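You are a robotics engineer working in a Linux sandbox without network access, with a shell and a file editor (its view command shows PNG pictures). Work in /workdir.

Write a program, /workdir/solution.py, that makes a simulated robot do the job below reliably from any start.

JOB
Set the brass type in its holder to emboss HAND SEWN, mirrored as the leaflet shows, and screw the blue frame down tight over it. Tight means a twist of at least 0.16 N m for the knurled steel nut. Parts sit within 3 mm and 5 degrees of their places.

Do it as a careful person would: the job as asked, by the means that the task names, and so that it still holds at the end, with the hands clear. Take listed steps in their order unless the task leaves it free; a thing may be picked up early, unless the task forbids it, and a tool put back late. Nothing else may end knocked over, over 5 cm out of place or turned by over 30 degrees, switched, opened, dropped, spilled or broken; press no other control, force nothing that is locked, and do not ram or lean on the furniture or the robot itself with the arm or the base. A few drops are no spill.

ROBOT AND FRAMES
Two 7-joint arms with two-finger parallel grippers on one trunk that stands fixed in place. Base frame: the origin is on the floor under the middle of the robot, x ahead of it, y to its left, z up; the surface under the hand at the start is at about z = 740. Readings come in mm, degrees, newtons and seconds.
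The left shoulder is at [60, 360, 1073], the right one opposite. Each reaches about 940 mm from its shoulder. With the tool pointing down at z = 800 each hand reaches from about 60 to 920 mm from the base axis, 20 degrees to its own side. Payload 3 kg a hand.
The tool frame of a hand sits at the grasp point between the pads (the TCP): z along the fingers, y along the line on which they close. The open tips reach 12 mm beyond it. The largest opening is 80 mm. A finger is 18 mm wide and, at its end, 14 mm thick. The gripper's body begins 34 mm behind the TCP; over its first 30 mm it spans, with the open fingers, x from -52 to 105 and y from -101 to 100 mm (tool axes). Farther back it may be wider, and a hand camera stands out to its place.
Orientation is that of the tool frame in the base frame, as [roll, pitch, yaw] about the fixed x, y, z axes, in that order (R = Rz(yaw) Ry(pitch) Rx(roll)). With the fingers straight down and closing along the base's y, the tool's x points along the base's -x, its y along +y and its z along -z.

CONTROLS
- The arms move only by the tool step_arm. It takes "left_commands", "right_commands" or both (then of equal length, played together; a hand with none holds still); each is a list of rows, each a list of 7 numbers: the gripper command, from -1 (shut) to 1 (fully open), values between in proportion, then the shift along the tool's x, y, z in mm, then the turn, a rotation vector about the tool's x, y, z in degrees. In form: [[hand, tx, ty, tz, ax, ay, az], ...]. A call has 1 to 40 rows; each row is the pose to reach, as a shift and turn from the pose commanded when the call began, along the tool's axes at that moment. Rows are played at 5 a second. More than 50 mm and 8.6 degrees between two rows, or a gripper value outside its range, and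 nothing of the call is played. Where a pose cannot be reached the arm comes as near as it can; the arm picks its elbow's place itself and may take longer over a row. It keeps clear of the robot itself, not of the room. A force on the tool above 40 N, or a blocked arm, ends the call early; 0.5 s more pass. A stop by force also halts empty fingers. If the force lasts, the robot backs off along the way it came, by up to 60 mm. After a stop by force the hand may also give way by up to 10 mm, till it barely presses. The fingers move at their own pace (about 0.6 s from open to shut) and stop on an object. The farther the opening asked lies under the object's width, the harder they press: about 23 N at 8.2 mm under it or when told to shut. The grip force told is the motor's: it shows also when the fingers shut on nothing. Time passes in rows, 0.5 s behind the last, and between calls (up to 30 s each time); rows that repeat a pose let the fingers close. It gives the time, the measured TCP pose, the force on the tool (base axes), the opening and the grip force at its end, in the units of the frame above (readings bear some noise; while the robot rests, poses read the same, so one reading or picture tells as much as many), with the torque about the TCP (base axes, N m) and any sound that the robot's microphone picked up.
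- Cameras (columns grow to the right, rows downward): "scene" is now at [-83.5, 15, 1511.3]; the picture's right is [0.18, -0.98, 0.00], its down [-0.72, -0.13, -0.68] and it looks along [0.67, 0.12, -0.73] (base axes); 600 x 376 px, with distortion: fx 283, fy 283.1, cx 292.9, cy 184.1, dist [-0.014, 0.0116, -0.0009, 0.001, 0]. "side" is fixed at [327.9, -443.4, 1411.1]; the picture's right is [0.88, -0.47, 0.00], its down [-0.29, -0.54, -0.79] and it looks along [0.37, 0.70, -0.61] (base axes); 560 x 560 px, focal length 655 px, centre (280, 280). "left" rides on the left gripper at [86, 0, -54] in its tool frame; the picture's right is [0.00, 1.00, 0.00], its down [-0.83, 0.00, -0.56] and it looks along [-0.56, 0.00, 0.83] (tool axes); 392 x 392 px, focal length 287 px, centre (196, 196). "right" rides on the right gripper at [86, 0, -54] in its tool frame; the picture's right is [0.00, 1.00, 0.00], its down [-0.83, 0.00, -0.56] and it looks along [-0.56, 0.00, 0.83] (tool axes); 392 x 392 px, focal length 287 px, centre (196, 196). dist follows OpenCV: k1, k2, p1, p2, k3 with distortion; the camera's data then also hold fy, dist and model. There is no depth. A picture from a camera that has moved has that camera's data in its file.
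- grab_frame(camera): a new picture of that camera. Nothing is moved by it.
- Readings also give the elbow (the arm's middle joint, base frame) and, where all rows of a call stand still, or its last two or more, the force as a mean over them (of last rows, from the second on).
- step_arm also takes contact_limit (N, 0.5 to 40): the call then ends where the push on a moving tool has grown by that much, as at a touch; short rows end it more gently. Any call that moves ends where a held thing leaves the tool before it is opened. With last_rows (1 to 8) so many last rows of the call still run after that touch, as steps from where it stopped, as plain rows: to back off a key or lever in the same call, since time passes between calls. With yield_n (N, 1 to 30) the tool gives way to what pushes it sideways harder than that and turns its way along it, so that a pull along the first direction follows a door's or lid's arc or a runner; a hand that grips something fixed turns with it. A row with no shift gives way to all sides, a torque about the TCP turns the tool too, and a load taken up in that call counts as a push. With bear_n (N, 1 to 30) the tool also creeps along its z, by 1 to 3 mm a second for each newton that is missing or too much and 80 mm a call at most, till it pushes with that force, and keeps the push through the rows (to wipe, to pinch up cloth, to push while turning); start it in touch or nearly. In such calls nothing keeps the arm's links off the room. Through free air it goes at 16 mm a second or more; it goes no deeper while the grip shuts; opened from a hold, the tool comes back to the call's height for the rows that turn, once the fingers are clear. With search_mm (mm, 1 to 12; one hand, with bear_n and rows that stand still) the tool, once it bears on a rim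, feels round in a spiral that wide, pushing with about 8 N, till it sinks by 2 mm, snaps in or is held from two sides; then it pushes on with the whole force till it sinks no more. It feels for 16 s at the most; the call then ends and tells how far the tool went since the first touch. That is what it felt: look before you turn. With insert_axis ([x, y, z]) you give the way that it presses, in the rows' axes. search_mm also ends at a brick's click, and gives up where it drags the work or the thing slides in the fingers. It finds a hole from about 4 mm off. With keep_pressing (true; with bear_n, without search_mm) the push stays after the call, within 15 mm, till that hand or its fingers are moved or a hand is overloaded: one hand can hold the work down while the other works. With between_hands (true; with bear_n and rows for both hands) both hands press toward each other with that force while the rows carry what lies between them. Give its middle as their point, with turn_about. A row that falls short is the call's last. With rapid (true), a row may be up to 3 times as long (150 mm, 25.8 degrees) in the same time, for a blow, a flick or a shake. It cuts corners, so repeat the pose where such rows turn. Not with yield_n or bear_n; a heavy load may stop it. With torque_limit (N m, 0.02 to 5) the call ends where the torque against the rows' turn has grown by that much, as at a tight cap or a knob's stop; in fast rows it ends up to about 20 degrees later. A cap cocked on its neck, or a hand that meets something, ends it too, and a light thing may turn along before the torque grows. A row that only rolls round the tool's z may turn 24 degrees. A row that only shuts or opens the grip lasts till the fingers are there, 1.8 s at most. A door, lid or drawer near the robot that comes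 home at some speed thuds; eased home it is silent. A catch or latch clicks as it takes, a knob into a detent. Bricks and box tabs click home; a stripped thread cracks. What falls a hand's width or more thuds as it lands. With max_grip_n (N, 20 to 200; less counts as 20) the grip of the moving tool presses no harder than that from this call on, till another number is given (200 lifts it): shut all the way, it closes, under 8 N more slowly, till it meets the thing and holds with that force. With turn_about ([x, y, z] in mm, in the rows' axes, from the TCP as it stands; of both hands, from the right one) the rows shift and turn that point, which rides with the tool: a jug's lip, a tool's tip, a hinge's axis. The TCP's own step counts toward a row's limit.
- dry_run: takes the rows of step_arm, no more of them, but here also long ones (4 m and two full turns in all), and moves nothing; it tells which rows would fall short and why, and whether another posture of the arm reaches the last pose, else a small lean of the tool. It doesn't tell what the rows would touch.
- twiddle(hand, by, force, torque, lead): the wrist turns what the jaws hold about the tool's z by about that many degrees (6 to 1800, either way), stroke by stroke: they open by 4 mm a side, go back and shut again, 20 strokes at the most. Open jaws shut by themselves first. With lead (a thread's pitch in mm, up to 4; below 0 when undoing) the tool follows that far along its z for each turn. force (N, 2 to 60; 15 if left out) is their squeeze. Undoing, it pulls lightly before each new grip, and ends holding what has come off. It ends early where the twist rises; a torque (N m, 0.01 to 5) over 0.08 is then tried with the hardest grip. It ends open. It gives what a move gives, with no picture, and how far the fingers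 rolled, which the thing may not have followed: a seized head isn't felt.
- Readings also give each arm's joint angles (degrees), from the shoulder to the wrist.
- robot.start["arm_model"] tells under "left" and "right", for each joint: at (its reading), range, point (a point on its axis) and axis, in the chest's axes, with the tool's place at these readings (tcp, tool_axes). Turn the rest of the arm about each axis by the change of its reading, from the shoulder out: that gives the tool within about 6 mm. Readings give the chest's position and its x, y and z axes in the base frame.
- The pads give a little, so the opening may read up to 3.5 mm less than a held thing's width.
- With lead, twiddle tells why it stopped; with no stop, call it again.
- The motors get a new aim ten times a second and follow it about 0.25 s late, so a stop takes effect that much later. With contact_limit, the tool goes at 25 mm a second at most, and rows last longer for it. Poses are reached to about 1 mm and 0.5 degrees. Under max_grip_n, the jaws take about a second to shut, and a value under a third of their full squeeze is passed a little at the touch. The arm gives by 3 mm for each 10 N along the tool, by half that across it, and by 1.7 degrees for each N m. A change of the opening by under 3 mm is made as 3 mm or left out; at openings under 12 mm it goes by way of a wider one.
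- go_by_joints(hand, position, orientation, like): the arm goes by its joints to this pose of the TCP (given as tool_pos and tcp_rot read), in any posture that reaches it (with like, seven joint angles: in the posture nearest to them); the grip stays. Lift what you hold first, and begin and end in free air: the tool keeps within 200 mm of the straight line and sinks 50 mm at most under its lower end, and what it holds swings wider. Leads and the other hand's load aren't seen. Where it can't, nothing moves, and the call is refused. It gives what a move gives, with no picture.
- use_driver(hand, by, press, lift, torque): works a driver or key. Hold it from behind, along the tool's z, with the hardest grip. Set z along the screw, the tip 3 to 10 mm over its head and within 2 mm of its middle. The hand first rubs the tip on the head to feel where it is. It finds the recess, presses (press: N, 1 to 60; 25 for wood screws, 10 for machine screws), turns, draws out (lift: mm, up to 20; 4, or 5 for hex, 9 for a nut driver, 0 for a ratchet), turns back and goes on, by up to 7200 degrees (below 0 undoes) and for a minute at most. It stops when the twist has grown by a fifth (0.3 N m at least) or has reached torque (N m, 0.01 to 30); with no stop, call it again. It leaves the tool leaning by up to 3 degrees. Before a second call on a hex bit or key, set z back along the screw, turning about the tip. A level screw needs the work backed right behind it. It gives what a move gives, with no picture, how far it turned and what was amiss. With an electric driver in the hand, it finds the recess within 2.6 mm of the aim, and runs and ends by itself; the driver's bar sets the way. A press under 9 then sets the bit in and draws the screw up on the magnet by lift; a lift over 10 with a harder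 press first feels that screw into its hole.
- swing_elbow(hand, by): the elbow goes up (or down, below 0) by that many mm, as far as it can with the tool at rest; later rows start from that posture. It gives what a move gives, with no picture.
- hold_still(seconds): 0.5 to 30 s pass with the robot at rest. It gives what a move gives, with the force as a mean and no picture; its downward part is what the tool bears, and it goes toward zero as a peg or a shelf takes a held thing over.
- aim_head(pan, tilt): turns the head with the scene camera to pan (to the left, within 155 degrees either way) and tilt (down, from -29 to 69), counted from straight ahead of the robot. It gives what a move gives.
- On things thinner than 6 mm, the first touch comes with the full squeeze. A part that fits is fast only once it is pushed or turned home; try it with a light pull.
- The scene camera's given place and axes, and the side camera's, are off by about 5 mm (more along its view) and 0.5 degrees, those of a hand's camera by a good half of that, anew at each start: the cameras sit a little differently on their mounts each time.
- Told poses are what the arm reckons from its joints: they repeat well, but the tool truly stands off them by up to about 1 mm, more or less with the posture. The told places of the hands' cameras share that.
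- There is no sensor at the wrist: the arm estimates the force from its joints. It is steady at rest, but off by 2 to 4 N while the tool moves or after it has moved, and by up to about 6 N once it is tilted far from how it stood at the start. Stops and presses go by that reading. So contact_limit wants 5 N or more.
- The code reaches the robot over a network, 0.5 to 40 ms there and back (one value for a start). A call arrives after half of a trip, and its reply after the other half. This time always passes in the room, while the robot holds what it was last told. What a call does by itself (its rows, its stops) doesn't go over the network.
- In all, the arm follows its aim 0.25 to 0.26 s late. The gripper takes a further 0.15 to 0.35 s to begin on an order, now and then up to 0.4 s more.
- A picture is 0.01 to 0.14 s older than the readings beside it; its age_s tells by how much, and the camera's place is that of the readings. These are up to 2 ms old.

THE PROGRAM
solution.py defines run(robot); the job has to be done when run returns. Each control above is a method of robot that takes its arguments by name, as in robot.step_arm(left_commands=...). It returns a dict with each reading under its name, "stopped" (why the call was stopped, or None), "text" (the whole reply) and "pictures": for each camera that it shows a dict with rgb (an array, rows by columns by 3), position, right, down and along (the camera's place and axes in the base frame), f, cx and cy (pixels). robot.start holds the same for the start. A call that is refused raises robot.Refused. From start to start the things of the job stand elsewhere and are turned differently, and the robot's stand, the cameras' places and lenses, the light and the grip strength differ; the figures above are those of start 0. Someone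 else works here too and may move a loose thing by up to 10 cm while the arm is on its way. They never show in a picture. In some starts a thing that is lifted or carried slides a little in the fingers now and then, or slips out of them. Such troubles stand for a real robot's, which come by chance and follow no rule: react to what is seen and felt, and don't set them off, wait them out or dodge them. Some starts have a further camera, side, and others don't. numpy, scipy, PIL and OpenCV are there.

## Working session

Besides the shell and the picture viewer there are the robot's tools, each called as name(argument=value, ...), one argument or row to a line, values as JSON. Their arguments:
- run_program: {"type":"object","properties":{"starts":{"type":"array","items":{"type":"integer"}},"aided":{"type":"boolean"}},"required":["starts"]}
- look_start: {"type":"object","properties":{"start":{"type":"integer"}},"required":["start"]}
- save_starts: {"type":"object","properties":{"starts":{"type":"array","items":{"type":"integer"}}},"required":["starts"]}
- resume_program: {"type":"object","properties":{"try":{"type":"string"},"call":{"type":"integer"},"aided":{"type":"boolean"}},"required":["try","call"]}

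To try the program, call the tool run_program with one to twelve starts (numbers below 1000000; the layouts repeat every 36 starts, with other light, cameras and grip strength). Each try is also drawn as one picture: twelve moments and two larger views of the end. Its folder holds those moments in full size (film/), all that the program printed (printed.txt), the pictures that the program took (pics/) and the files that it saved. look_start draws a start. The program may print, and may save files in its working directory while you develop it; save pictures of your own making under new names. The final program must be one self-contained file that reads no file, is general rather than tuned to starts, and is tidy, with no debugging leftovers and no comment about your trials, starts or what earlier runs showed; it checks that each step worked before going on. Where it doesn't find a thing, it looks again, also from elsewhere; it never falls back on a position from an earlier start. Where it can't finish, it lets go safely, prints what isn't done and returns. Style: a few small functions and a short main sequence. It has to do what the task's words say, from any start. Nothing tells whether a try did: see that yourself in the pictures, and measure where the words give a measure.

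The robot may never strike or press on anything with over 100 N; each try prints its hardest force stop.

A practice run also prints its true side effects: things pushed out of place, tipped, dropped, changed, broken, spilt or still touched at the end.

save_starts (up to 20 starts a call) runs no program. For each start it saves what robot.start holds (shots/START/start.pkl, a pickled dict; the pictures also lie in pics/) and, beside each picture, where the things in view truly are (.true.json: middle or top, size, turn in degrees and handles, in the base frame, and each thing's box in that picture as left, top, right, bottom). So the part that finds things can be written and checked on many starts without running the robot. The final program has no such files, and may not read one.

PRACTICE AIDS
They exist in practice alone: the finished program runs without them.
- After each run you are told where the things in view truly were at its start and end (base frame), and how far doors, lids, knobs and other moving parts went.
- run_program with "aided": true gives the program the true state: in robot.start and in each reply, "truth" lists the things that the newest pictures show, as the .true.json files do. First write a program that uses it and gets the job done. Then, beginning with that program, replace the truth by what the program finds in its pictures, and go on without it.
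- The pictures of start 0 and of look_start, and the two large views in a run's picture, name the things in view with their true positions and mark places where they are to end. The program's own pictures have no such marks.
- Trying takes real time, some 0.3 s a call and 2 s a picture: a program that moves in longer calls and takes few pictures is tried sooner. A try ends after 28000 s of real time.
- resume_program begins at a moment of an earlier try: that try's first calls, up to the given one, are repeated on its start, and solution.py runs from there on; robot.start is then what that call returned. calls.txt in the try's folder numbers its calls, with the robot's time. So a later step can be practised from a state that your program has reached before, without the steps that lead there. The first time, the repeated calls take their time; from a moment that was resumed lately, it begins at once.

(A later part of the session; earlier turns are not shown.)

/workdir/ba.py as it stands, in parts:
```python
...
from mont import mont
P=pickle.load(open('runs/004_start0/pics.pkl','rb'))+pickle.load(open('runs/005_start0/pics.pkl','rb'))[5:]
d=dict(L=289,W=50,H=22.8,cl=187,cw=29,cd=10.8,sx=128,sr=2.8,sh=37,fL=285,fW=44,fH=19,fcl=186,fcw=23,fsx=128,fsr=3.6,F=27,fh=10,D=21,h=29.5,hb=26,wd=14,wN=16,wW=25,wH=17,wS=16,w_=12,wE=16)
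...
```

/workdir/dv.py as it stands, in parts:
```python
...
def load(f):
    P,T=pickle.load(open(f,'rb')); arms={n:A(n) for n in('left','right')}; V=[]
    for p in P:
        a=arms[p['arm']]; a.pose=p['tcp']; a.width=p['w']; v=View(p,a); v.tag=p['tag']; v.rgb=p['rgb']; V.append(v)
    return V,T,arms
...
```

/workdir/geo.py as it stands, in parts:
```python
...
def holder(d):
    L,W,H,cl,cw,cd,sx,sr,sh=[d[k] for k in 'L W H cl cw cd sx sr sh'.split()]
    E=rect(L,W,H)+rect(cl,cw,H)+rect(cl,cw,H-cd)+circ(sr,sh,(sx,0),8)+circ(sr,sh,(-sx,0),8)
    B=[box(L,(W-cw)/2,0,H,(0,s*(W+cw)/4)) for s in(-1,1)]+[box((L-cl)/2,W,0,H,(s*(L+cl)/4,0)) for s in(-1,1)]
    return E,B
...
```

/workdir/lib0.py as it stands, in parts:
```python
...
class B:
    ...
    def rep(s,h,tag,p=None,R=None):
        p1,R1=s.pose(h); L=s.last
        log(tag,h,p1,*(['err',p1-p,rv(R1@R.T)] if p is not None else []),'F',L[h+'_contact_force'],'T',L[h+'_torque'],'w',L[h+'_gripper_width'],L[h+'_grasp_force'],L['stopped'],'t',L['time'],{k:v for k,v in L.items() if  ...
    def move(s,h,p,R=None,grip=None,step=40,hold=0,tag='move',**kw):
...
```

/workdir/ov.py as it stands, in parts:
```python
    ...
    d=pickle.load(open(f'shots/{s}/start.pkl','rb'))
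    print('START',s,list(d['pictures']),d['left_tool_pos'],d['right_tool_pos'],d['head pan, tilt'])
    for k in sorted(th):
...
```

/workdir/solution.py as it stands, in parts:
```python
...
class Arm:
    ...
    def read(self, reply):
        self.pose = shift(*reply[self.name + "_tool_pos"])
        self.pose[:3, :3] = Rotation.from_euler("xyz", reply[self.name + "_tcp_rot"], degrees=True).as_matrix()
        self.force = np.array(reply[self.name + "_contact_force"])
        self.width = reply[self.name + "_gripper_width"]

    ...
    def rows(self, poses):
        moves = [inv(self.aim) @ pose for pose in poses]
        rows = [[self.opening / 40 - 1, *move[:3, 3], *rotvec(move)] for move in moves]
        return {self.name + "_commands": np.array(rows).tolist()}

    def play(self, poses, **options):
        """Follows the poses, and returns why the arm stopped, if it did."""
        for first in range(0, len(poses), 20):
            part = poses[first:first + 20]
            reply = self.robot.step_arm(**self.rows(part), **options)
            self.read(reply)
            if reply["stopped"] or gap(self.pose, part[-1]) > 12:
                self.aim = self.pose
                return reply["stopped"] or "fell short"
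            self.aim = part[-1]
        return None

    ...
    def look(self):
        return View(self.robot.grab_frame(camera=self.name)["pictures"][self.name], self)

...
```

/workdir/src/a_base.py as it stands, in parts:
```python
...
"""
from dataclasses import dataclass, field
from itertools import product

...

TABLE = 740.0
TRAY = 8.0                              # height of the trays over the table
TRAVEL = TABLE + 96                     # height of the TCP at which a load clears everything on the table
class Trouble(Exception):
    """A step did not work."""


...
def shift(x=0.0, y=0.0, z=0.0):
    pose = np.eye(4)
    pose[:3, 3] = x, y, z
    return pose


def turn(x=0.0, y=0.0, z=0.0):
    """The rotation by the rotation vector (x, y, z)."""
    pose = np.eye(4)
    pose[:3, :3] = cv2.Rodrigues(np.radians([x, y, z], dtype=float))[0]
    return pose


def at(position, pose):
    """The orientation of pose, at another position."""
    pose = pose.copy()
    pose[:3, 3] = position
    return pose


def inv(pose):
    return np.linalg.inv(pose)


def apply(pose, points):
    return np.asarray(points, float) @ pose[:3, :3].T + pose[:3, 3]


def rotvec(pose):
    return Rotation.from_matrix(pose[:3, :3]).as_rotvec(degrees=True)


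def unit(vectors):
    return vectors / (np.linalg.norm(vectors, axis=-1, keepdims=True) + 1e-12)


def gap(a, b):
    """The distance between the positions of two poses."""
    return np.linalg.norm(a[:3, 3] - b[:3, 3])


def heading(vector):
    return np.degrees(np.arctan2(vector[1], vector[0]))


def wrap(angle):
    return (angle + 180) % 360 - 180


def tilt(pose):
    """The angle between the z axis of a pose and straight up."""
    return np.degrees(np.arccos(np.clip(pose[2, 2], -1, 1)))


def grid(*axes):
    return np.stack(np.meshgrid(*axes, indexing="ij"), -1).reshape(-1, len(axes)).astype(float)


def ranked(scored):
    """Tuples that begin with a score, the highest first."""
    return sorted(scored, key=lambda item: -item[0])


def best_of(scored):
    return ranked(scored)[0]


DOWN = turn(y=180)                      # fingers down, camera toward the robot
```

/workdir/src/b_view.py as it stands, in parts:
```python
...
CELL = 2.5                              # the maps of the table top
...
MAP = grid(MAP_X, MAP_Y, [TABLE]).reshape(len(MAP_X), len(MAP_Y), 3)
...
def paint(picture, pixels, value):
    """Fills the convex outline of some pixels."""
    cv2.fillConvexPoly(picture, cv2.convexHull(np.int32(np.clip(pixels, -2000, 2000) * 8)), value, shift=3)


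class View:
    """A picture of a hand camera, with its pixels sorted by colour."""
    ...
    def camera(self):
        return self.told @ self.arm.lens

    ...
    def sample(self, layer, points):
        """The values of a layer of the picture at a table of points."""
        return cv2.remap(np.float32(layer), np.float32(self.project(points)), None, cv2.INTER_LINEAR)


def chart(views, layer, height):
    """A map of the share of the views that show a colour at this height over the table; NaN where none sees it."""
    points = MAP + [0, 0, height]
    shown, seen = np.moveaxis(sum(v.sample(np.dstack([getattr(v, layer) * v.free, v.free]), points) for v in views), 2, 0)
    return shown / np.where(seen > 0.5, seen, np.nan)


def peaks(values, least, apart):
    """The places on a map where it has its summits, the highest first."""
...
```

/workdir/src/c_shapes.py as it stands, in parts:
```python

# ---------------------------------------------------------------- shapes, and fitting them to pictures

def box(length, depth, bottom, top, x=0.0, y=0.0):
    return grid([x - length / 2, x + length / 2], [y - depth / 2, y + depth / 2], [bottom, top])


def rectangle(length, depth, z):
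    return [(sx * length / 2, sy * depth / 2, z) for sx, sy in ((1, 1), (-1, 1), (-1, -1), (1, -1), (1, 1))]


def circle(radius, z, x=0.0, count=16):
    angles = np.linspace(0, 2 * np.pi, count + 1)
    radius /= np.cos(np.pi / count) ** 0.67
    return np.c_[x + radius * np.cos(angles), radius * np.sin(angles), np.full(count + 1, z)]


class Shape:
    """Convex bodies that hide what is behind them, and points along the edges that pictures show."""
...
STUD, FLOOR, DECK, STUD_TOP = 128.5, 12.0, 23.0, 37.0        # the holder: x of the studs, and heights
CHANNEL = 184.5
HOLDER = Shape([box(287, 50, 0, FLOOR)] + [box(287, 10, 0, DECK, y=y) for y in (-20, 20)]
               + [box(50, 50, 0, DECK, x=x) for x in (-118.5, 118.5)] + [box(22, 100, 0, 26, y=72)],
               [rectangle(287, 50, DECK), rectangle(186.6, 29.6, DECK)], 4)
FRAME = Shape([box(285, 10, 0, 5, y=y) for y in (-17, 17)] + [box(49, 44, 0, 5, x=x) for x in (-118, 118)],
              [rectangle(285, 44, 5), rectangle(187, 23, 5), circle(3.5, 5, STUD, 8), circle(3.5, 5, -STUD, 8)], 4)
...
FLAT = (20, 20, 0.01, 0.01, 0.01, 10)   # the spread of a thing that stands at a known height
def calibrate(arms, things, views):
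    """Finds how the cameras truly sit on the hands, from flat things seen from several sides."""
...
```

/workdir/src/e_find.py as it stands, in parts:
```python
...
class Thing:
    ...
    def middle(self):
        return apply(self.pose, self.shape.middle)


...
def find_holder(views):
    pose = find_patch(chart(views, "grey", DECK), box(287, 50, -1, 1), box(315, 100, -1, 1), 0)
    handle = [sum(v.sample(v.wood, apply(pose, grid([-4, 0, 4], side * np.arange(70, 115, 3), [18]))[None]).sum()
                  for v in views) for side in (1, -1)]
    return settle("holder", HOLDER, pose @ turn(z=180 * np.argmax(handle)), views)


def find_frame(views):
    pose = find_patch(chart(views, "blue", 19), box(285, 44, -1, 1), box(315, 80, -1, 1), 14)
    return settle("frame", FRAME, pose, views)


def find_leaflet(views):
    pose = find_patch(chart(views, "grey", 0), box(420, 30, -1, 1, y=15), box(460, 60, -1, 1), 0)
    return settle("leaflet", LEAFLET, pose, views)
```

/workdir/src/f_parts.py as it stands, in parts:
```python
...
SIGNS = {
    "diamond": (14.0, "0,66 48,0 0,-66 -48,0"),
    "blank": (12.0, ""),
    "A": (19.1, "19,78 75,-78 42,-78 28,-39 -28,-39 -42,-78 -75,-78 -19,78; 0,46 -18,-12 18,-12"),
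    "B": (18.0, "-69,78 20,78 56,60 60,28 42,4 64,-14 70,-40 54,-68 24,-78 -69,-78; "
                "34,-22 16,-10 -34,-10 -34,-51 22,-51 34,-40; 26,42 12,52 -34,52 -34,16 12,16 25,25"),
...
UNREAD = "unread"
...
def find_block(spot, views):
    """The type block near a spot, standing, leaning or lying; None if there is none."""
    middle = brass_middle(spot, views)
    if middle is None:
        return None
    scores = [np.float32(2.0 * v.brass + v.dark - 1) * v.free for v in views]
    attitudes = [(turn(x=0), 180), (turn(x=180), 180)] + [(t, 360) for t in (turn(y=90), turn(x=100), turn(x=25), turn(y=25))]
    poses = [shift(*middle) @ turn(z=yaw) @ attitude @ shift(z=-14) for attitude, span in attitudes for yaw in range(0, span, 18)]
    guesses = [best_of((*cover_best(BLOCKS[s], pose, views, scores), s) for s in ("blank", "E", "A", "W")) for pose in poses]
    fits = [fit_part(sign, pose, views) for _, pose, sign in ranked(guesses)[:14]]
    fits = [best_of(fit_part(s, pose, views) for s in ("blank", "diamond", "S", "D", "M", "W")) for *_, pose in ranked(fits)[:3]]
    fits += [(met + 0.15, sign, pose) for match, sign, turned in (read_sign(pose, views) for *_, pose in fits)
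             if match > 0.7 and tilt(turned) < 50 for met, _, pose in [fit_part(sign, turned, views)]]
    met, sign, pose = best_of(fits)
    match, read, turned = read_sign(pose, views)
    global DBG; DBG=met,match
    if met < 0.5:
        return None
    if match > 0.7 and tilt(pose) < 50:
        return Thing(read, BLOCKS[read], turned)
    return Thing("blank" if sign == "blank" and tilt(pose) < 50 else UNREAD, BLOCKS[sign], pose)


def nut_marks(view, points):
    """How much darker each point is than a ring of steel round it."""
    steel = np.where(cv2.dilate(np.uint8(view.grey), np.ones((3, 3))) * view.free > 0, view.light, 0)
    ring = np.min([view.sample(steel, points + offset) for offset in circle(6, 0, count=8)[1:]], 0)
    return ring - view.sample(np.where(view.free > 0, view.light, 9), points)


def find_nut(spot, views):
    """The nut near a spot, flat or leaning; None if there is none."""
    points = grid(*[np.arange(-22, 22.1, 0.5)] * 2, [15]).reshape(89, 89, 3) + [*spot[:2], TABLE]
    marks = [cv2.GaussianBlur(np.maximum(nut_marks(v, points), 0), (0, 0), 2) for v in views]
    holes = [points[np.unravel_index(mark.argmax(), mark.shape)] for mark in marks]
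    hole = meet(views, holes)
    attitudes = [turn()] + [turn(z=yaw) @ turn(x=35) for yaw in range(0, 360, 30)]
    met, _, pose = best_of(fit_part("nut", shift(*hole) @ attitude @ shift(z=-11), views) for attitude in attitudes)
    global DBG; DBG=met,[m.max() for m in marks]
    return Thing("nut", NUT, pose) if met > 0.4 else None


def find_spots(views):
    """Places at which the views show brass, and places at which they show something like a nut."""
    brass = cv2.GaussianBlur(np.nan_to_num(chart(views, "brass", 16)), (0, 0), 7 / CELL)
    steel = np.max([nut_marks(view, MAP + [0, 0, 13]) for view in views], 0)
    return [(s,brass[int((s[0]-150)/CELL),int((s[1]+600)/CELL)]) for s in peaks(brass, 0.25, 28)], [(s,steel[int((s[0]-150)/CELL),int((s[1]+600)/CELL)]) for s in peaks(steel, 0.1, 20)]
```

```bash
cd /workdir && cat > src/d_arm.py <<'E'

# ---------------------------------------------------------------- arms

SHUT = 0.0


class Arm:
    """One arm with its gripper and its camera."""

    def __init__(self, robot, name):
        self.robot, self.name = robot, name
        self.side = 1 if name == "left" else -1
        self.shoulder = np.add(robot.start["chest position"], robot.start["arm_model"][name]["point"][0])
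        self.rest = shift(400, self.side * 540, TABLE + 300) @ DOWN
        self.lens = np.eye(4)           # from the camera's told place to its true one
        self.balance = None             # undoes the camera's colour cast
        self.load = None                # the thing in the fingers
        self.grip = None                # the pose of the tool in that thing's frame
        self.read(robot.start)
        self.aim, self.opening = self.pose, 80.0

    def read(self, reply):
        self.pose = shift(*reply[self.name + "_tool_pos"])
        self.pose[:3, :3] = Rotation.from_euler("xyz", reply[self.name + "_tcp_rot"], degrees=True).as_matrix()
        self.width = reply[self.name + "_gripper_width"]
        self.torque = np.array(reply[self.name + "_torque"])

    def easy_yaw(self, point):
        """The tool's heading in the middle of the wrist's range."""
        return heading(point - self.shoulder) - self.side * 45

    def yaw(self, pose):
        """The tool's heading, counted so that it runs through the wrist's range without a jump."""
        easy, level = self.easy_yaw(pose[:3, 3]), pose @ DOWN
        return easy + wrap(heading([level[0, 0] + level[1, 1], level[1, 0] - level[0, 1]]) - easy)

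    def reaches(self, pose):
        """A quick guess whether the arm can take a pose."""
        flange = apply(pose, [0, 0, -207]) - self.shoulder
        wrist = flange - 88 * unit(flange - pose[:3, 2] * (flange @ pose[:3, 2]))
        return 205 < np.linalg.norm(wrist) < 705 and abs(self.yaw(pose) - self.easy_yaw(pose[:3, 3])) < 152

    def path(self, start, goal, step=45.0):
        """Poses from start to goal, one for each row."""
        yaws = np.array([self.yaw(start), self.yaw(goal)])
        leans = np.array([rotvec(turn(z=-yaw) @ pose @ DOWN) for yaw, pose in zip(yaws, (start, goal))])
        angle = abs(yaws[1] - yaws[0]) + np.linalg.norm(leans[1] - leans[0])
        count = int(max(gap(start, goal) / step, angle / 8)) + 1
        mixes = [np.array([1 - k / count, k / count]) for k in range(1, count + 1)]
        return [at(mix @ [start[:3, 3], goal[:3, 3]], turn(z=mix @ yaws) @ turn(*mix @ leans) @ DOWN) for mix in mixes]

    def rows(self, poses):
        moves = [inv(self.aim) @ pose for pose in poses]
        rows = [[self.opening / 40 - 1, *move[:3, 3], *rotvec(move)] for move in moves]
        return {self.name + "_commands": np.array(rows).tolist()}

    def can_follow(self, poses):
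        try:
            return "fall short" not in self.robot.dry_run(**self.rows(poses[::-(2 + len(poses) // 40)][::-1]))["text"]
        except self.robot.Refused:
            return False

    def play(self, poses, **options):
        """Follows the poses. Returns why the arm stopped, if it did."""
        for first in range(0, len(poses), 21):
            part = poses[first:first + 21]
            reply = self.robot.step_arm(**self.rows(part), **options)
            self.read(reply)
            self.aim = part[-1]
            if reply["stopped"] or "bear_n" in options or gap(self.pose, self.aim) > 12:
                self.aim = self.pose
            if self.load and self.width < 6:
                raise Trouble(f"the {self.load.name} slipped out of the fingers")
            if reply["stopped"]:
                return reply["stopped"]
        return None

    def move(self, goal, step=45.0, **options):
        return self.play(self.path(self.aim, goal, step) + [goal] * 2, **options)

    def set_fingers(self, opening):
        self.opening = opening
        self.play([self.aim] * 2)

    def look(self):
        return View(self.robot.grab_frame(camera=self.name)["pictures"][self.name], self)
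E
python3 - <<'E'
s=open('src/f_parts.py').read()
s=s.replace("    global DBG; DBG=met,match\n","").replace("    global DBG; DBG=met,[m.max() for m in marks]\n","")
a=s.index("    return [(s,brass[")
s=s[:a]+'''    return [("block", spot) for spot in peaks(brass, 0.3, 28)] + [("nut", spot) for spot in peaks(steel, 0.25, 20)]
'''
s=s.replace('''    return ring - view.sample(np.where(view.free > 0, view.light, 9), points)''','''    return (ring - view.sample(np.where(view.free > 0, view.light, 9), points)) * (ring > np.log(75))''')
s=s.replace('if met > 0.4 else None','if met > 0.5 else None')
open('src/f_parts.py','w').write(s)
s=open('src/c_shapes.py').read()
a=s.index("HOLDER = Shape"); b=s.index("FRAME = Shape")
s=s[:a]+'''HOLDER = Shape([box(287, 50, 0, FLOOR), box(12, 40, 0, 19, y=45), box(24, 60, 0, 25, y=93)]
               + [box(287, 10, 0, DECK, y=y) for y in (-20, 20)] + [box(50, 50, 0, DECK, x=x) for x in (-118.5, 118.5)]
               + [box(4, 4, 0, STUD_TOP, x=x) for x in (-STUD, STUD)],
               [rectangle(287, 50, DECK), rectangle(186.6, 29.6, DECK)], 4)
FRAME_REST = [box(225, 44, -14, 0)] + [box(30, 62, -14, 10, x=x) for x in (-103, 103)]
'''+s[b:]
open('src/c_shapes.py','w').write(s)
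E
cat > src/g_bench.py <<'E'

# ---------------------------------------------------------------- the bench

def filled(corners, spacing):
    """Points all over the faces of a box."""
    low, high = corners.min(0), corners.max(0)
    points = grid(*[np.linspace(a, b, int((b - a) / spacing) + 2) for a, b in zip(low, high)])
    return points[((points == low) | (points == high)).any(1)]


HAND = np.concatenate([filled(box(52, 204, -60, -36), 10), filled(box(66, 204, -105, -60), 14),
                       filled(box(24, 50, -100, -47, x=-42), 10), filled(box(100, 140, -150, -105, y=-20), 20),
                       filled(box(100, 100, -290, -150), 30),
                       apply(shift(86, 0, -54) @ turn(y=-34), filled(box(26, 30, -22, 0), 8))])
FINGERS = np.r_[filled(box(20, 15, -9, 12, y=7.5), 4), filled(box(22, 20, -36, -20, y=17), 7)]


def clearance(heights, tool, opening):
    """How far the hand stays above a map of heights."""
    fingers = FINGERS + [0, opening / 2, 0]
    points = apply(tool, np.r_[HAND, fingers, fingers * [1, -1, 1]]) - MAP[0, 0]
    cells = np.clip(np.int32(points[:, :2].round()), 0, np.array(heights.shape) - 1)
    return np.min(points[:, 2] - heights[tuple(cells.T)])


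def raised(heights, bodies):
    """A map of heights, in cells of 1 mm, with these convex bodies standing on it."""
    tops = np.zeros_like(heights)
    for body in sorted((body - MAP[0, 0] for body in bodies), key=lambda body: body[:, 2].max()):
        paint(tops, body[:, 1::-1], body[:, 2].max())
    return np.maximum(heights, tops)


class Bench:
    """The two arms, and what is known of the things before them."""

    def __init__(self, robot):
        self.left, self.right = self.arms = [Arm(robot, "left"), Arm(robot, "right")]
        self.holder = self.frame = self.leaflet = None
        self.loose = []                 # blocks and nuts that lie about
        self.fitted = []                # parts on the holder, each with its pose in the holder's frame
        self.spots = []                 # places that are still to be looked at
        self.needed = list(ROW) + ["nut", "nut"]
        self.bare = None                # the map of bare table top
        self.ground = np.zeros(np.int32(np.array(MAP.shape[:2]) * CELL), np.float32)

    def map_ground(self, views):
        """Notes the bare table top, and the heights of what stays on it: trays, the frame's rest and the leaflet."""
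        self.bare = np.uint8(chart(views, "table", TRAY / 2) > 0.5)
        trays = cv2.morphologyEx(np.uint8(chart(views, "table", TRAY) < 0.5), cv2.MORPH_OPEN, np.ones((28, 28)))
        x, y, _ = np.moveaxis(apply(inv(self.leaflet.pose), MAP), 2, 0)
        leaflet = np.clip((y + 6) * 2.75, 0, 270) * (abs(x) < 218)
        ground = cv2.resize(np.float32(np.maximum(trays * TRAY, leaflet)), self.ground.shape[::-1], interpolation=cv2.INTER_NEAREST)
        self.ground = raised(ground, [apply(self.frame.pose, body) for body in FRAME_REST])

    def things(self):
        fitted = [Thing(part.name, part.shape, self.holder.pose @ place) for part, place in self.fitted]
        return [self.holder] + [self.frame] * (self.frame is not None) + self.loose + fitted

    def heights(self, without):
        bodies = [apply(t.pose, body) for t in self.things() if t is not without for body in t.shape.bodies]
        return raised(self.ground, bodies + [circle(20, 40 if kind == "block" else 19) + spot for kind, spot in self.spots])

    def route(self, arm, start, goal):
        """Poses that lead up from start, across well clear of the leaflet, and down to goal."""
        height = max(TRAVEL, min(start[2, 3], goal[2, 3]))
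        ends = [at([*pose[:2, 3], max(height, pose[2, 3])], pose) for pose in (start, goal)]
        for back in (0, 50, 100, 150):
            stops = [start, ends[0], shift(x=-back) @ ends[0], shift(x=-back) @ ends[1], ends[1], goal]
            if gap(at([*start[:2, 3], goal[2, 3]], start), goal) < 8 and np.linalg.norm(rotvec(inv(start) @ goal)) < 8:
                stops = [start, goal]
            poses = [pose for a, b in zip(stops, stops[1:]) if not np.allclose(a, b, atol=0.01) for pose in arm.path(a, b)]
            if all(clearance(self.ground, pose, arm.opening) > 0 for pose in poses if pose[2, 3] >= TRAVEL):
                break
        return poses + [goal]

    def can_visit(self, arm, goals):
        legs = zip([arm.aim] + goals, goals)
        return all(map(arm.reaches, goals)) and arm.can_follow([pose for a, b in legs for pose in self.route(arm, a, b)])

    def travel(self, arm, goal):
        """Brings an arm to a pose in free air, with the other one out of its way."""
        other = self.right if arm is self.left else self.left
        if goal is not arm.rest and gap(other.pose, other.rest) > 30:
            self.travel(other, other.rest)
        stopped = arm.play(self.route(arm, arm.aim, goal) + [goal] * 2)
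        arm.aim = arm.pose
        if stopped or gap(arm.pose, goal) > 12:
            raise Trouble(f"the {arm.name} arm did not get where it should: {stopped}")

    def views(self, arm, poses):
        views = []
        for pose in poses:
            arm.opening = SHUT if arm.load else 80.0
            self.travel(arm, pose)
            views.append(arm.look())
        return views


# ---------------------------------------------------------------- looking

def overview(bench, aside=0, yaw=0):
    """Pictures of the whole work place, from high up."""
    views = []
    for arm, near, far in ((bench.right, 60, -180), (bench.left, 540, 300)):
        corners = ((600, near), (400, near), (400, far), (600, far))
        views += bench.views(arm, [shift(x, y + aside, TABLE + 260) @ turn(z=yaw * arm.side) @ DOWN for x, y in corners])
    return views


def survey(bench):
    """Finds the holder, the frame and the leaflet, sets the cameras right by them, and notes where parts may lie."""
    views = overview(bench)
    try:
        bench.holder, bench.frame, bench.leaflet = find_holder(views), find_frame(views), find_leaflet(views)
    except Trouble:
        views = overview(bench, 60, -25)
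        bench.holder, bench.frame, bench.leaflet = find_holder(views), find_frame(views), find_leaflet(views)
    over = bench.frame.middle + [0, 0, 95]
    around = bench.views(bench.left, [shift(*over) @ turn(z=bench.left.easy_yaw(over) + yaw) @ DOWN for yaw in (110, 0, -110)])
    calibrate(bench.arms, [bench.holder, bench.frame], views + around)
    bench.map_ground(views)
    note_spots(bench, views)


def note_spots(bench, views, near=None):
    """Lists the places that show a part of which nothing is known yet: all on this work place, or those near a point."""
    def is_new(spot):
        x, y, _ = apply(inv(bench.leaflet.pose), spot)
        known = [t.middle for t in bench.things() if t.shape not in (HOLDER, FRAME)] + [place for _, place in bench.spots]
        return not (y > -3 and abs(x) < 320) and all(np.linalg.norm((spot - place)[:2]) > 15 for place in known)

    spots = [(kind, spot) for kind, spot in find_spots(views) if is_new(spot)]
    if near is None:
        spots = ranked((spot[1], kind, spot) for kind, spot in spots if abs(spot[1] - bench.holder.middle[1]) < 485)
    else:
        spots = ranked((-np.linalg.norm((spot - near)[:2]), kind, spot) for kind, spot in spots)
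        spots = [found for found in spots if found[0] > -220]
    bench.spots = [(kind, spot) for _, kind, spot in spots] + bench.spots


def look_at(bench, point, distance=1.0, arms=None):
    """Two pictures of a point from different sides, by whichever hand gets there best."""
    arms = arms or (bench.arms if point[1] > 0 else bench.arms[::-1])
    for pitch, yaw, arm in product((0, 15, 30), (0, -35, 35, -70, 70), arms):
        frame = shift(*point[:2], TABLE + 16) @ turn(z=heading(point - arm.shoulder) + yaw) @ turn(y=-pitch)
        poses = [frame @ shift(*np.multiply(eye, distance) + [86, 0, -54]) @ DOWN for eye in ((-50, -25, 134), (-120, 25, 134))]
        if all(clearance(bench.ground, pose, 80) > 12 for pose in poses) and bench.can_visit(arm, poses):
            return bench.views(arm, poses)
    raise Trouble("a place is out of reach for the cameras")


def inspect(bench, kind, spot):
    """Takes a close look at a spot, and notes the part that lies there."""
    part = (find_nut if kind == "nut" else find_block)(spot, look_at(bench, spot))
    if part and all(np.linalg.norm(part.middle - thing.middle) > 10 for thing in bench.things()):
        bench.loose.append(part)


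def search_near(bench, point):
    note_spots(bench, look_at(bench, point, 2.2), point)


def lacking(bench, kind):
    """Whether more nuts, or more blocks, are needed than are known."""
    known = Counter(part.name for part in bench.loose)
    missing = Counter(bench.needed) - known
    nuts = missing.pop("nut", 0)
    return nuts > 0 if kind == "nut" else sum(missing.values()) > known[UNREAD]


def find_part(bench, name):
    """A loose part of this name; for a sign that shows nowhere, the unread block that is nearest in width."""
    for aside, yaw in ((60, -25), (-60, -50), (None, None)):
        while wanted := [k for k, (kind, _) in enumerate(bench.spots) if lacking(bench, kind)]:
            inspect(bench, *bench.spots.pop(wanted[0]))
        parts = [(-gap(part.pose, bench.holder.pose), part) for part in bench.loose if part.name == name]
        if not parts and name != "nut":
            parts = [(-abs(np.ptp(p.shape.corners[:, 0]) - SIGNS[name][0]), p) for p in bench.loose if p.name == UNREAD]
        if parts:
            return best_of(parts)[1]
        if aside:
            note_spots(bench, overview(bench, aside, yaw))
    raise Missing(f"no {name} was found")
E
cat > src/h_handle.py <<'E'

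# ---------------------------------------------------------------- taking things up and setting them down

ATTITUDES = [turn(), turn(y=90), turn(y=-90), turn(x=100), turn(x=-100)]     # upright, and lying on each side
IN_HAND = (4, 0.3, 2, 0.4, 6, 0.3)      # the spread of a held thing's pose, in the tool's axes


@dataclass
class Grasp:
    arm: Arm
    tool: np.ndarray
    opening: float
    grip: np.ndarray                    # the tool's pose in the thing's frame, once the fingers have squared it


def workable(tool, roll=0.6):
    """Whether the hand points down enough, with its camera not too low."""
    return abs(tool[2, 1]) < roll and -0.66 < tool[2, 0] < 0.88 and tool[2, 2] < -0.45


def grasp_at(arm, heights, pose, grip, opening, slack, skew=0):
    """The grasp with this grip, lifted by up to slack to clear what is about; None if there is none."""
    tool = at((pose @ grip)[:3, 3], turn(z=skew) @ pose @ grip)
    if not arm.reaches(tool):
        return None
    lift = max(0, 1.2 - min(clearance(heights, tool @ shift(z=back), opening) for back in (0, -16)))
    return Grasp(arm, shift(z=lift) @ tool, opening, inv(pose) @ shift(z=lift) @ pose @ grip) if lift <= slack else None


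def ways_to_move(bench, part, pose, heights):
    """Grasps on a part that lies at pose, each with the attitude in which it can be set down; the best first."""
    nut = part.name == "nut"
    width, _, height = np.ptp(part.shape.corners, axis=0)
    top, ways = apply(pose, part.shape.corners)[:, 2].max(), []
    for spin, lean in product(range(0, 360, 30 if nut else 90), range(-180, 180, 5)):
        grip = shift(z=min(26, height - 2)) @ turn(z=spin) @ turn(y=lean) @ DOWN
        tool, span = pose @ grip, width if spin % 180 else 21
        for attitude, skew, play in product(ATTITUDES[:1 if nut else 5], (0,) if nut else (0, -15, 15, -30, 30), (10, 6)):
            if workable(tool) and workable(attitude @ grip, 0.1):
                cost = tilt(attitude) + tilt(tool @ DOWN) / 2 + 6 * abs(skew) - 3 * play + 10 * (spin % 180 > 0 and not nut)
                ways.append((-cost, grip, span + play + 0.45 * abs(skew), skew, attitude))
    for (_, grip, opening, skew, attitude), arm in product(ranked(ways), bench.arms):
        tip = apply(pose @ grip, [[9, 0, 12], [-9, 0, 12]])[:, 2].min()
        grasp = grasp_at(arm, heights, pose, grip, opening, min(10, top - 7 - tip), skew)
        if grasp:
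            yield grasp, attitude


def free_places(bench, heights):
    """Points on the bare table with room around them, before both arms; the best first."""
    bare = bench.bare * (cv2.resize(heights, MAP.shape[1::-1], interpolation=cv2.INTER_AREA) == 0)
    room = np.minimum(cv2.distanceTransform(np.uint8(bare), cv2.DIST_L2, 5) * CELL, 110)
    worth = np.where(room > 45, room - np.linalg.norm(MAP[..., :2] - [450, 60], axis=2) / 3, -999)
    return peaks(np.float32(worth[:, :]), -60, 50)[:6]


def resting_places(bench, part, attitude, heights):
    """Poses in which to leave a part in this attitude, so that the left hand can go on with it."""
    low = apply(attitude, part.shape.corners)[:, 2].min() - part.shape.corners[:, 2].min()
    for place in free_places(bench, heights):
        upright = tilt(attitude) < 1
        best = heading(bench.holder.pose[:, 0]) if upright else bench.left.easy_yaw(place) - 70 - heading(attitude[:, 2])
        for yaw in sorted(range(-150, 181, 30), key=abs)[:12 if upright else 5]:
            pose = shift(*place - [0, 0, low]) @ turn(z=best + yaw) @ at(-apply(attitude, part.shape.middle) * [1, 1, 0], attitude)
            if upright or any(tilt(then) < 1 for _, then in islice(ways_to_move(bench, part, pose, heights), 1)):
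                yield pose


def take(bench, thing, grasp):
    """Takes a thing up, after a last look at where it is."""
    arm, approach = grasp.arm, inv(thing.pose) @ grasp.tool
    arm.opening = grasp.opening
    bench.travel(arm, shift(z=50) @ grasp.tool)
    pose, met = fit(thing.shape, thing.pose, [arm.look()], FLAT, reaches=(7, 5, 4, 3, 2))
    if met < 0.4 or gap(pose, thing.pose) > 6:
        raise Lost(thing, f"the {thing.name} is no longer where it was")
    thing.pose = pose
    tool = pose @ approach
    if arm.play(arm.path(arm.aim, tool @ shift(z=-16), 12) + arm.path(tool @ shift(z=-16), tool, 6) + [tool] * 2, contact_limit=12):
        raise Lost(thing, f"the fingers met something on their way to the {thing.name}")
    arm.set_fingers(SHUT)
    if not 8 < arm.width < grasp.opening - 2:
        raise Lost(thing, f"the fingers did not shut on the {thing.name}")
    arm.load, arm.grip = thing, grasp.grip
    bench.loose = [part for part in bench.loose if part is not thing]


def check_grip(arm, view):
    """Measures how the load sits in the fingers now. Returns the share of its edges that are met."""
    shape, pose = arm.load.shape, view.tool @ inv(arm.grip)
    starts = [view.tool @ shift(x, 0, z) @ turn(y=y) @ inv(arm.grip) for x, z, y in
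              ((0, 0, 0), (3, 0, 0), (-3, 0, 0), (0, 4, 0), (0, 8, 0), (0, 0, 12), (0, 0, -12))]
    met, pose = best_of(fit(shape, start, [view], IN_HAND, view.tool, (8, 6, 4, 3, 2))[::-1] for start in starts[:1])
    if met < 0.55:
        met, pose = best_of(fit(shape, start, [view], IN_HAND, view.tool, (8, 6, 4, 3, 2))[::-1] for start in starts)
    arm.grip = inv(pose) @ view.tool
    return met


def let_go(bench, arm, opening):
    arm.load = None
    arm.set_fingers(opening)
    bench.travel(arm, shift(z=45) @ arm.aim)


def set_down(bench, arm, pose):
    """Sets the load on the table at pose, and looks how it came to rest."""
    part = arm.load
    bench.travel(arm, shift(z=20) @ pose @ arm.grip)
    arm.move(shift(z=-3) @ pose @ arm.grip, 3, contact_limit=7)
    let_go(bench, arm, arm.width + 12)
    inspect(bench, "nut" if part.name == "nut" else "block", apply(pose, part.shape.middle) * [1, 1, 0] + [0, 0, TABLE])


def find_place(bench, grasp, poses, heights, visits):
    """The first of the poses at which the arm can leave what it holds, after these visits."""
    for pose in poses:
        tool = pose @ grasp.grip
        if clearance(heights, tool, grasp.opening) > 1.5 and bench.can_visit(grasp.arm, visits + [tool]):
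            return pose
    return None


def restage(bench, part):
    """Moves a part to where the left hand can take it better, standing it up if that can be done."""
    heights, places = bench.heights(part), {}
    for grasp, attitude in islice(ways_to_move(bench, part, part.pose, heights), 150):
        if id(attitude) not in places:
            places[id(attitude)] = list(islice(resting_places(bench, part, attitude, heights), 24 if tilt(attitude) < 1 else 6))
        if not bench.can_visit(grasp.arm, [grasp.tool]):
            continue
        pose = find_place(bench, grasp, places[id(attitude)], heights, [grasp.tool])
        if pose is not None:
            take(bench, part, grasp)
            return set_down(bench, grasp.arm, pose)
    raise Missing(f"the {part.name} cannot be grasped where it lies")


def fetch(bench, name, choices):
    """Gets a part into the left hand. choices(part) lists the grips that will do, each with the pose it is to go to."""
    for _ in range(6):
        part = find_part(bench, name)
        heights = bench.heights(part)
        for play, (grip, goal) in product((10, 6), choices(part) if part.name == name else []):
            grasp = workable(part.pose @ grip) and grasp_at(bench.left, heights, part.pose, grip, 21 + play, 2)
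            if grasp and clearance(bench.ground, goal @ grip, 30) > 0 and bench.can_visit(bench.left, [grasp.tool, goal @ grip]):
                take(bench, part, grasp)
                return goal
        restage(bench, part)
    raise Trouble(f"the {name} did not come to hand")
E
cat > src/i_job.py <<'E'

# ---------------------------------------------------------------- the job

def sight_holder(bench, view):
    """Measures where the holder stands in a picture."""
    others = [(t.shape, t.pose) for t in bench.things()[1:]]
    if view.arm.load:
        others.append((view.arm.load.shape, view.tool @ inv(view.arm.grip)))
    pose, met = fit(HOLDER, bench.holder.pose, [view], (2, 2, 0.01, 0.01, 0.01, 1), reaches=(6, 4, 3, 2), blocked=others)
    if met < 0.15:
        raise Lost(bench.holder, "the holder is no longer where it was")
    bench.holder.pose = pose


def hover(bench, place, above):
    """Brings the load near a place on the holder, and measures both in one picture."""
    arm = bench.left
    bench.travel(arm, bench.holder.pose @ shift(*above) @ place @ arm.grip)
    view = arm.look()
    if check_grip(arm, view) < 0.3:
        raise Trouble(f"the {arm.load.name} sits badly in the fingers")
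    sight_holder(bench, view)


def offset(bench, place):
    """Where the load is from a place on the holder, along the holder's axes."""
    arm = bench.left
    return (inv(bench.holder.pose) @ arm.pose @ inv(arm.grip) - place)[:3, 3]


def lower(bench, place, start, tries, step):
    """Lowers the load from start above a place on the holder till it sits, with these sideways tries."""
    arm = bench.left
    for x, y in tries:
        goal = bench.holder.pose @ shift(x, y) @ place @ arm.grip
        arm.move(shift(z=start) @ goal)
        arm.move(shift(z=-1) @ goal, step, contact_limit=9)
        if offset(bench, place)[2] < 1.8:
            return
        arm.move(shift(z=start - offset(bench, place)[2]) @ arm.aim)
    raise Trouble(f"the {arm.load.name} does not go down")


def check_seat(bench, thing, place):
    """Looks whether a thing sits in its place on the holder, and notes it there."""
    view = bench.left.look()
    goal, others = bench.holder.pose @ place, [(t.shape, t.pose) for t in bench.things()]
    thing.pose, met = fit(thing.shape, goal, [view], (2, 1, 2, 2, 2, 2), blocked=others)
    if met < 0.3 or gap(thing.pose, goal) > 2.8 or tilt(thing.pose) > 5:
        raise Lost(thing, f"the {thing.name} does not sit in its place")
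    bench.fitted.append((thing, place))


def set_block(bench, index):
    """Sets a block in the channel, close against the one before it."""
    arm, sign = bench.left, ROW[index]
    width = SIGNS[sign][0]
    slot = shift(sum(SIGNS[s][0] for s in ROW[:index]) + (width - CHANNEL) / 2, 0, FLOOR)
    aside = np.clip(10.5 - width / 2, 0, 3.5) if index else 0

    def choices(_):
        places = [slot @ turn(z=spin) for spin in ((0, 180) if sign in SYMMETRIC else (0,))]
        tools = [slot @ shift(aside, 0, 25) @ turn(z=spin) @ DOWN for spin in (0, 180)]
        tools.sort(key=lambda tool: abs(arm.yaw(bench.holder.pose @ tool) - arm.easy_yaw(bench.holder.middle)))
        return [(inv(place) @ tool, bench.holder.pose @ place) for tool in tools for place in places]

    goal = fetch(bench, sign, choices)
    place = inv(bench.holder.pose) @ goal
    hover(bench, place, (0, 0, 45))
    last = index == len(ROW) - 1
    room = 0.6 if last else 3
    lower(bench, place, 36, [(room + x, y) for x, y in ((0, 0), (1, 0), (0, 1), (0, -1), (-1, 0))], 5)
    if not last:
        arm.move(bench.holder.pose @ shift(-1.2, 0, 0.2) @ place @ arm.grip, 1.2)
        arm.move(bench.holder.pose @ place @ arm.grip)
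    block = arm.load
    let_go(bench, arm, 30)
    check_seat(bench, block, place)
    bench.needed.remove(sign)


def set_frame(bench):
    """Lays the frame over the type and onto the studs."""
    arm, frame = bench.left, bench.frame
    heights = bench.heights(frame)
    place = shift(z=DECK) @ turn(z=0 if frame.pose[:3, 0] @ bench.holder.pose[:3, 0] > 0 else 180)
    grips = [turn(z=spin) @ shift(-14, 0, 12.4) @ DOWN for spin in (0, 180)]
    grips.sort(key=lambda grip: abs(arm.yaw(frame.pose @ grip) - arm.easy_yaw(frame.middle)))
    grasps = [grasp_at(arm, heights, frame.pose, grip, opening, 1.5) for opening in (56, 50) for grip in grips]
    grasps = [grasp for grasp in grasps if grasp and bench.can_visit(arm, [grasp.tool, bench.holder.pose @ place @ grasp.grip])]
    if not grasps:
        raise Missing("the frame cannot be grasped where it lies")
    take(bench, frame, grasps[0])
    bench.frame = None
    hover(bench, place, (0, 60 * np.sign(apply(inv(bench.holder.pose), frame.middle)[1]), 50))
    arm.move(bench.holder.pose @ shift(z=45) @ place @ arm.grip)
    lower(bench, place, 26, [(0, 0), (0, 1), (0, -1), (1, 0), (-1, 0), (1, 1), (-1, -1), (1, -1), (-1, 1)], 3)
    let_go(bench, arm, 54)
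    check_seat(bench, frame, place)


def start_nut(bench, tip):
    """Sets the held nut on the tip of a stud, till it sinks onto the thread."""
    arm = bench.left
    for _ in range(3):
        hover(bench, tip, (0, 0, 22))
        goal = bench.holder.pose @ tip @ arm.grip
        arm.move(shift(z=3) @ goal)
        arm.move(shift(z=-4.5) @ goal, 1, contact_limit=6)
        if offset(bench, tip)[2] > -1.8:
            arm.play([arm.aim] * 10, bear_n=10, search_mm=3)
        if -5 < offset(bench, tip)[2] < -1.8 and np.hypot(*offset(bench, tip)[:2]) < 3.5:
            return
    raise Trouble("the nut does not go onto its stud")


def stroke(arm, axis, angle, step, sink=0.0, **options):
    """Turns the tool clockwise about the upright through the point axis."""
    count = int(np.ceil(abs(angle) / step))
    about = [shift(*axis) @ shift(z=-sink * k / count) @ turn(z=-angle * k / count) @ shift(*-axis) for k in range(1, count + 1)]
    return arm.play([move @ arm.aim for move in about], **options)


def regrip(arm, tool):
    arm.set_fingers(29)
    stroke(arm, arm.aim[:3, 3], arm.yaw(arm.aim) - arm.yaw(tool), 20)
    arm.move(tool)
    arm.set_fingers(SHUT)


def screw_nut(bench, side):
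    """Starts a nut on one of the studs, runs it down onto the frame and tightens it."""
    arm = bench.left
    stud = apply(bench.holder.pose, [side * STUD, 0, STUD_TOP])
    wound = turn(z=arm.easy_yaw(stud) + STROKE / 2)

    def choices(nut):
        grips = [(spin, shift(z=13.6) @ turn(z=spin) @ DOWN) for spin in range(0, 360, 15)]
        grips.sort(key=lambda g: abs(arm.yaw(nut.pose @ g[1]) - arm.easy_yaw(nut.middle)) + 400 * abs((nut.pose @ g[1])[2, 1]))
        return [(grip, shift(*stud) @ wound @ turn(z=-spin)) for spin, grip in grips]

    goal = fetch(bench, "nut", choices)
    tip, nut = inv(bench.holder.pose) @ goal, arm.load
    start_nut(bench, tip)
    axis, reach = (arm.pose @ inv(arm.grip))[:3, 3], arm.grip[2, 3]
    stroke(arm, axis, STROKE, 20, bear_n=4)
    arm.load = None
    seat = TABLE + DECK + 5
    for k in range(1, int(((axis[2] - seat) / PITCH + 1.5) * 360 / STROKE)):
        height = max(axis[2] - k * PITCH * STROKE / 360, seat) + 13.6
        regrip(arm, shift(*axis[:2], height) @ wound @ DOWN)
        if arm.width < 17:
            raise Lost(nut, "the nut came off its stud")
        stroke(arm, axis, STROKE, 17, PITCH * STROKE / 360 * (height > seat + 14))
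    for k in range(5):
        regrip(arm, shift(*axis[:2], seat + 13.6) @ turn(z=arm.yaw(arm.aim) + 5) @ DOWN)
        stroke(arm, axis, 12, 2)
    let_go(bench, arm, 32)
    check_seat(bench, nut, shift(side * STUD, 0, DECK + 5))
    bench.needed.remove("nut")


def recover(bench, trouble):
    """Empties the hands, and looks for what has gone astray."""
    astray = [(trouble.thing, trouble.thing.middle)] if isinstance(trouble, Lost) else []
    for arm in bench.arms:
        part = arm.load
        if part and arm.width < 6:
            astray.append((part, arm.pose[:3, 3]))
            arm.load = None
        elif part:
            heights = bench.heights(part)
            grasp = Grasp(arm, arm.pose, arm.width + 12, arm.grip)
            set_down(bench, arm, find_place(bench, grasp, resting_places(bench, part, turn(), heights), heights, []))
        if gap(arm.pose, arm.rest) > 30:
            let_go(bench, arm, max(arm.opening, arm.width + 8))
    for thing, point in astray:
        bench.loose = [part for part in bench.loose if part is not thing]
        if thing.name == "holder":
            bench.holder = find_holder(look_at(bench, point, 2.4))
        elif thing.name == "frame":
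            bench.frame = find_frame(look_at(bench, point, 2.4))
        else:
            search_near(bench, point)


def persist(bench, step, *arguments):
    """Does a step, and after a mishap does it again."""
    for _ in range(5):
        try:
            return step(bench, *arguments)
        except Trouble as trouble:
            print("Trying again:", trouble)
            recover(bench, trouble)
    raise Missing("it went wrong time and again")


def run(robot):
    bench = Bench(robot)
    steps = [("the survey of the bench", survey)]
    steps += [(f"block {k + 1} ({sign})", set_block, k) for k, sign in enumerate(ROW)]
    steps += [("the frame", set_frame), ("the first nut", screw_nut, -1), ("the second nut", screw_nut, 1)]
    try:
        while steps:
            persist(bench, *steps[0][1:])
            steps.pop(0)
    except (Trouble, Missing, robot.Refused) as trouble:
        print(f"Stopped, as {trouble}. Not done:", ", ".join(step[0] for step in steps))
    for arm in bench.arms:
        bench.travel(arm, arm.rest)
E
python3 - <<'E'
s=open('/workdir/src/a_base.py').read()
s=s.replace("from dataclasses import dataclass, field\nfrom itertools import product","from collections import Counter\nfrom dataclasses import dataclass\nfrom itertools import islice, product")
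s=s.replace('''TABLE = 740.0
''','''# The blocks from left to right, with the holder's handle pointing away: the text mirrored, between two diamonds.
ROW = ("diamond", "N", "W", "E", "S", "blank", "D", "N", "A", "H", "diamond")
SYMMETRIC = ("diamond", "blank", "H", "N")
PITCH = 0.9                             # of the studs' thread
STROKE = 170.0                          # by which the wrist turns a nut at a time
TABLE = 740.0
''')
s=s.replace('''    """A step did not work."""
''','''    """A step did not work, and may be tried again."""


class Lost(Trouble):
    """A thing is not where it should be."""

    def __init__(self, thing, message):
        super().__init__(message)
        self.thing = thing


class Missing(Exception):
    """The job cannot go on."""
''')
open('/workdir/src/a_base.py','w').write(s)
E
cat > hooks.py <<'E'


# ======== development hooks
import pickle as _pk, time as _time, traceback as _tb, builtins as _bi
np.set_printoptions(precision=1, suppress=True, linewidth=200)
_LOG = open('log.txt', 'w'); _PICS = []; _S = dict(t=0, n=0, truth=[], depth=0)
def _log(*a): _bi.print('%6.1f #%d' % (_S['t'], _S['n']), ' ' * _S['depth'], *a, file=_LOG, flush=True)
def print(*a): _bi.print(*a); _log('PRINT', *a)
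def _fmt(x):
    if isinstance(x, np.ndarray) and x.shape == (4, 4): return '<%s y%.1f t%.1f>' % (x[:3, 3] - [0, 0, TABLE * (x[2, 3] > 500)], heading(x[:, 0]), tilt(x))
    if isinstance(x, Thing): return x.name + _fmt(x.pose)
    if isinstance(x, Grasp): return 'G(%s %s o%.0f)' % (x.arm.name, _fmt(x.tool), x.opening)
    if isinstance(x, (Arm,)): return x.name
    if isinstance(x, (Bench, View, Shape)) or callable(x): return ''
    if isinstance(x, (list, tuple)): return '(' + ' '.join(_fmt(y) for y in x[:4]) + ')'
    if isinstance(x, float): return '%.2f' % x
    return str(x)
class _Robot:
    def __init__(s, r): s._r = r; s.start = r.start; s.Refused = r.Refused
    def __getattr__(s, k):
        def f(**kw):
            try: r = getattr(s._r, k)(**kw)
            except s.Refused as e: _log('REFUSED', k, e); raise
            finally: _S['n'] += 1
            _S['t'] = r.get('time', _S['t']); _S['r'] = r if 'left_tool_pos' in r else _S.get('r')
            if k == 'grab_frame': _S['pic'] = r['pictures'][kw['camera']]; _S['truth'] = r.get('truth', [])
            if k == 'dry_run' and 'fall short' in r['text']: _log('dry:', r['text'][:150].replace('\n', ' '))
            if k == 'step_arm':
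                h = 'left' if 'left_commands' in kw else 'right'; o = {a: b for a, b in kw.items() if 'commands' not in a}
                _log('.', h[0], len(kw[h + '_commands']), o or '', np.array(r[h + '_tool_pos']), 'F', np.array(r[h + '_contact_force']), 'Tz', r[h + '_torque'][2], 'w', r[h + '_gripper_width'], r[h + '_grasp_force'], 'j', np.round(r[h + '_joint angles']).astype(int), (r['stopped'] or '')[:130], r.get('sound', ''))
            return r
        return f
def _wrap(name, result=True):
    f = globals()[name]
    def g(*a, **k):
        _log(name, *[_fmt(x) for x in a]); _S['depth'] += 1
        try: r = f(*a, **k)
        finally: _S['depth'] -= 1
        if r is not None and result: _log(name, '->', _fmt(r))
        return r
    globals()[name] = g
for _n in 'survey inspect find_block find_nut search_near restage take set_down check_grip hover lower check_seat set_block set_frame screw_nut start_nut recover find_holder find_frame find_leaflet'.split(): _wrap(_n)
_fit = fit
def fit(shape, pose, views, spread, *a, **k):
    r = _fit(shape, pose, views, spread, *a, **k)
    if len(views) == 1:
        near = [t for t in _S['truth'] if np.linalg.norm(np.array(t['centre']) - apply(r[0], shape.middle)) < 12]
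        _log('  fit', _fmt(r[0]), 'met %.2f' % r[1], 'moved', (inv(pose) @ r[0])[:3, 3], rotvec(inv(pose) @ r[0]), [(t['name'][:8], t['centre'], t['yaw'], t['tilt']) for t in near])
        _PICS[-1]['fits'].append((shape.points, r[0]))
    return r
_look = Arm.look
def _lk(self):
    v = _look(self); _PICS.append(dict(_S['pic'], tcp=self.pose, w=self.width, arm=self.name, lens=self.lens, truth=_S['truth'], fits=[], t=_S['t'], n=_S['n'])); _log('pic', len(_PICS) - 1); return v
Arm.look = _lk
_run = run
def run(robot):
    t0 = _time.process_time()
    try: _run(_Robot(robot))
    except Exception: _log(_tb.format_exc()); _bi.print(_tb.format_exc()[-700:])
    _bi.print('t', _S['t'], 'calls', _S['n'], 'pics', len(_PICS), 'cpu', round(_time.process_time() - t0))
    for p in _PICS: p['rgb'] = cv2.imencode('.png', p['rgb'])[1]
    _pk.dump(_PICS, open('pics.pkl', 'wb'))
E
cat > build.sh <<'E'
cd /workdir; cat src/a_base.py src/b_view.py src/c_shapes.py src/d_arm.py src/e_find.py src/f_parts.py src/g_bench.py src/h_handle.py src/i_job.py | sed 's/^# -------/\n&/' | cat -s > /dev/null
python3 - "$@" <<'P'
import sys,glob,re
s='\n'.join(open(f).read() for f in sorted(glob.glob('src/*.py')))
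s=re.sub(r'\n{4,}','\n\n\n',s)
for f in sys.argv[1:]: s+=open(f).read()
open('solution.py','w').write(s); compile(s,'solution.py','exec')
P
E
bash build.sh hooks.py; python3 -m pyflakes solution.py 2>&1 | head; df -h /workdir | tail -1
```

```text
python3.13: No module named pyflakes
/dev/vda        252G  2.0G   80G   3% /
```

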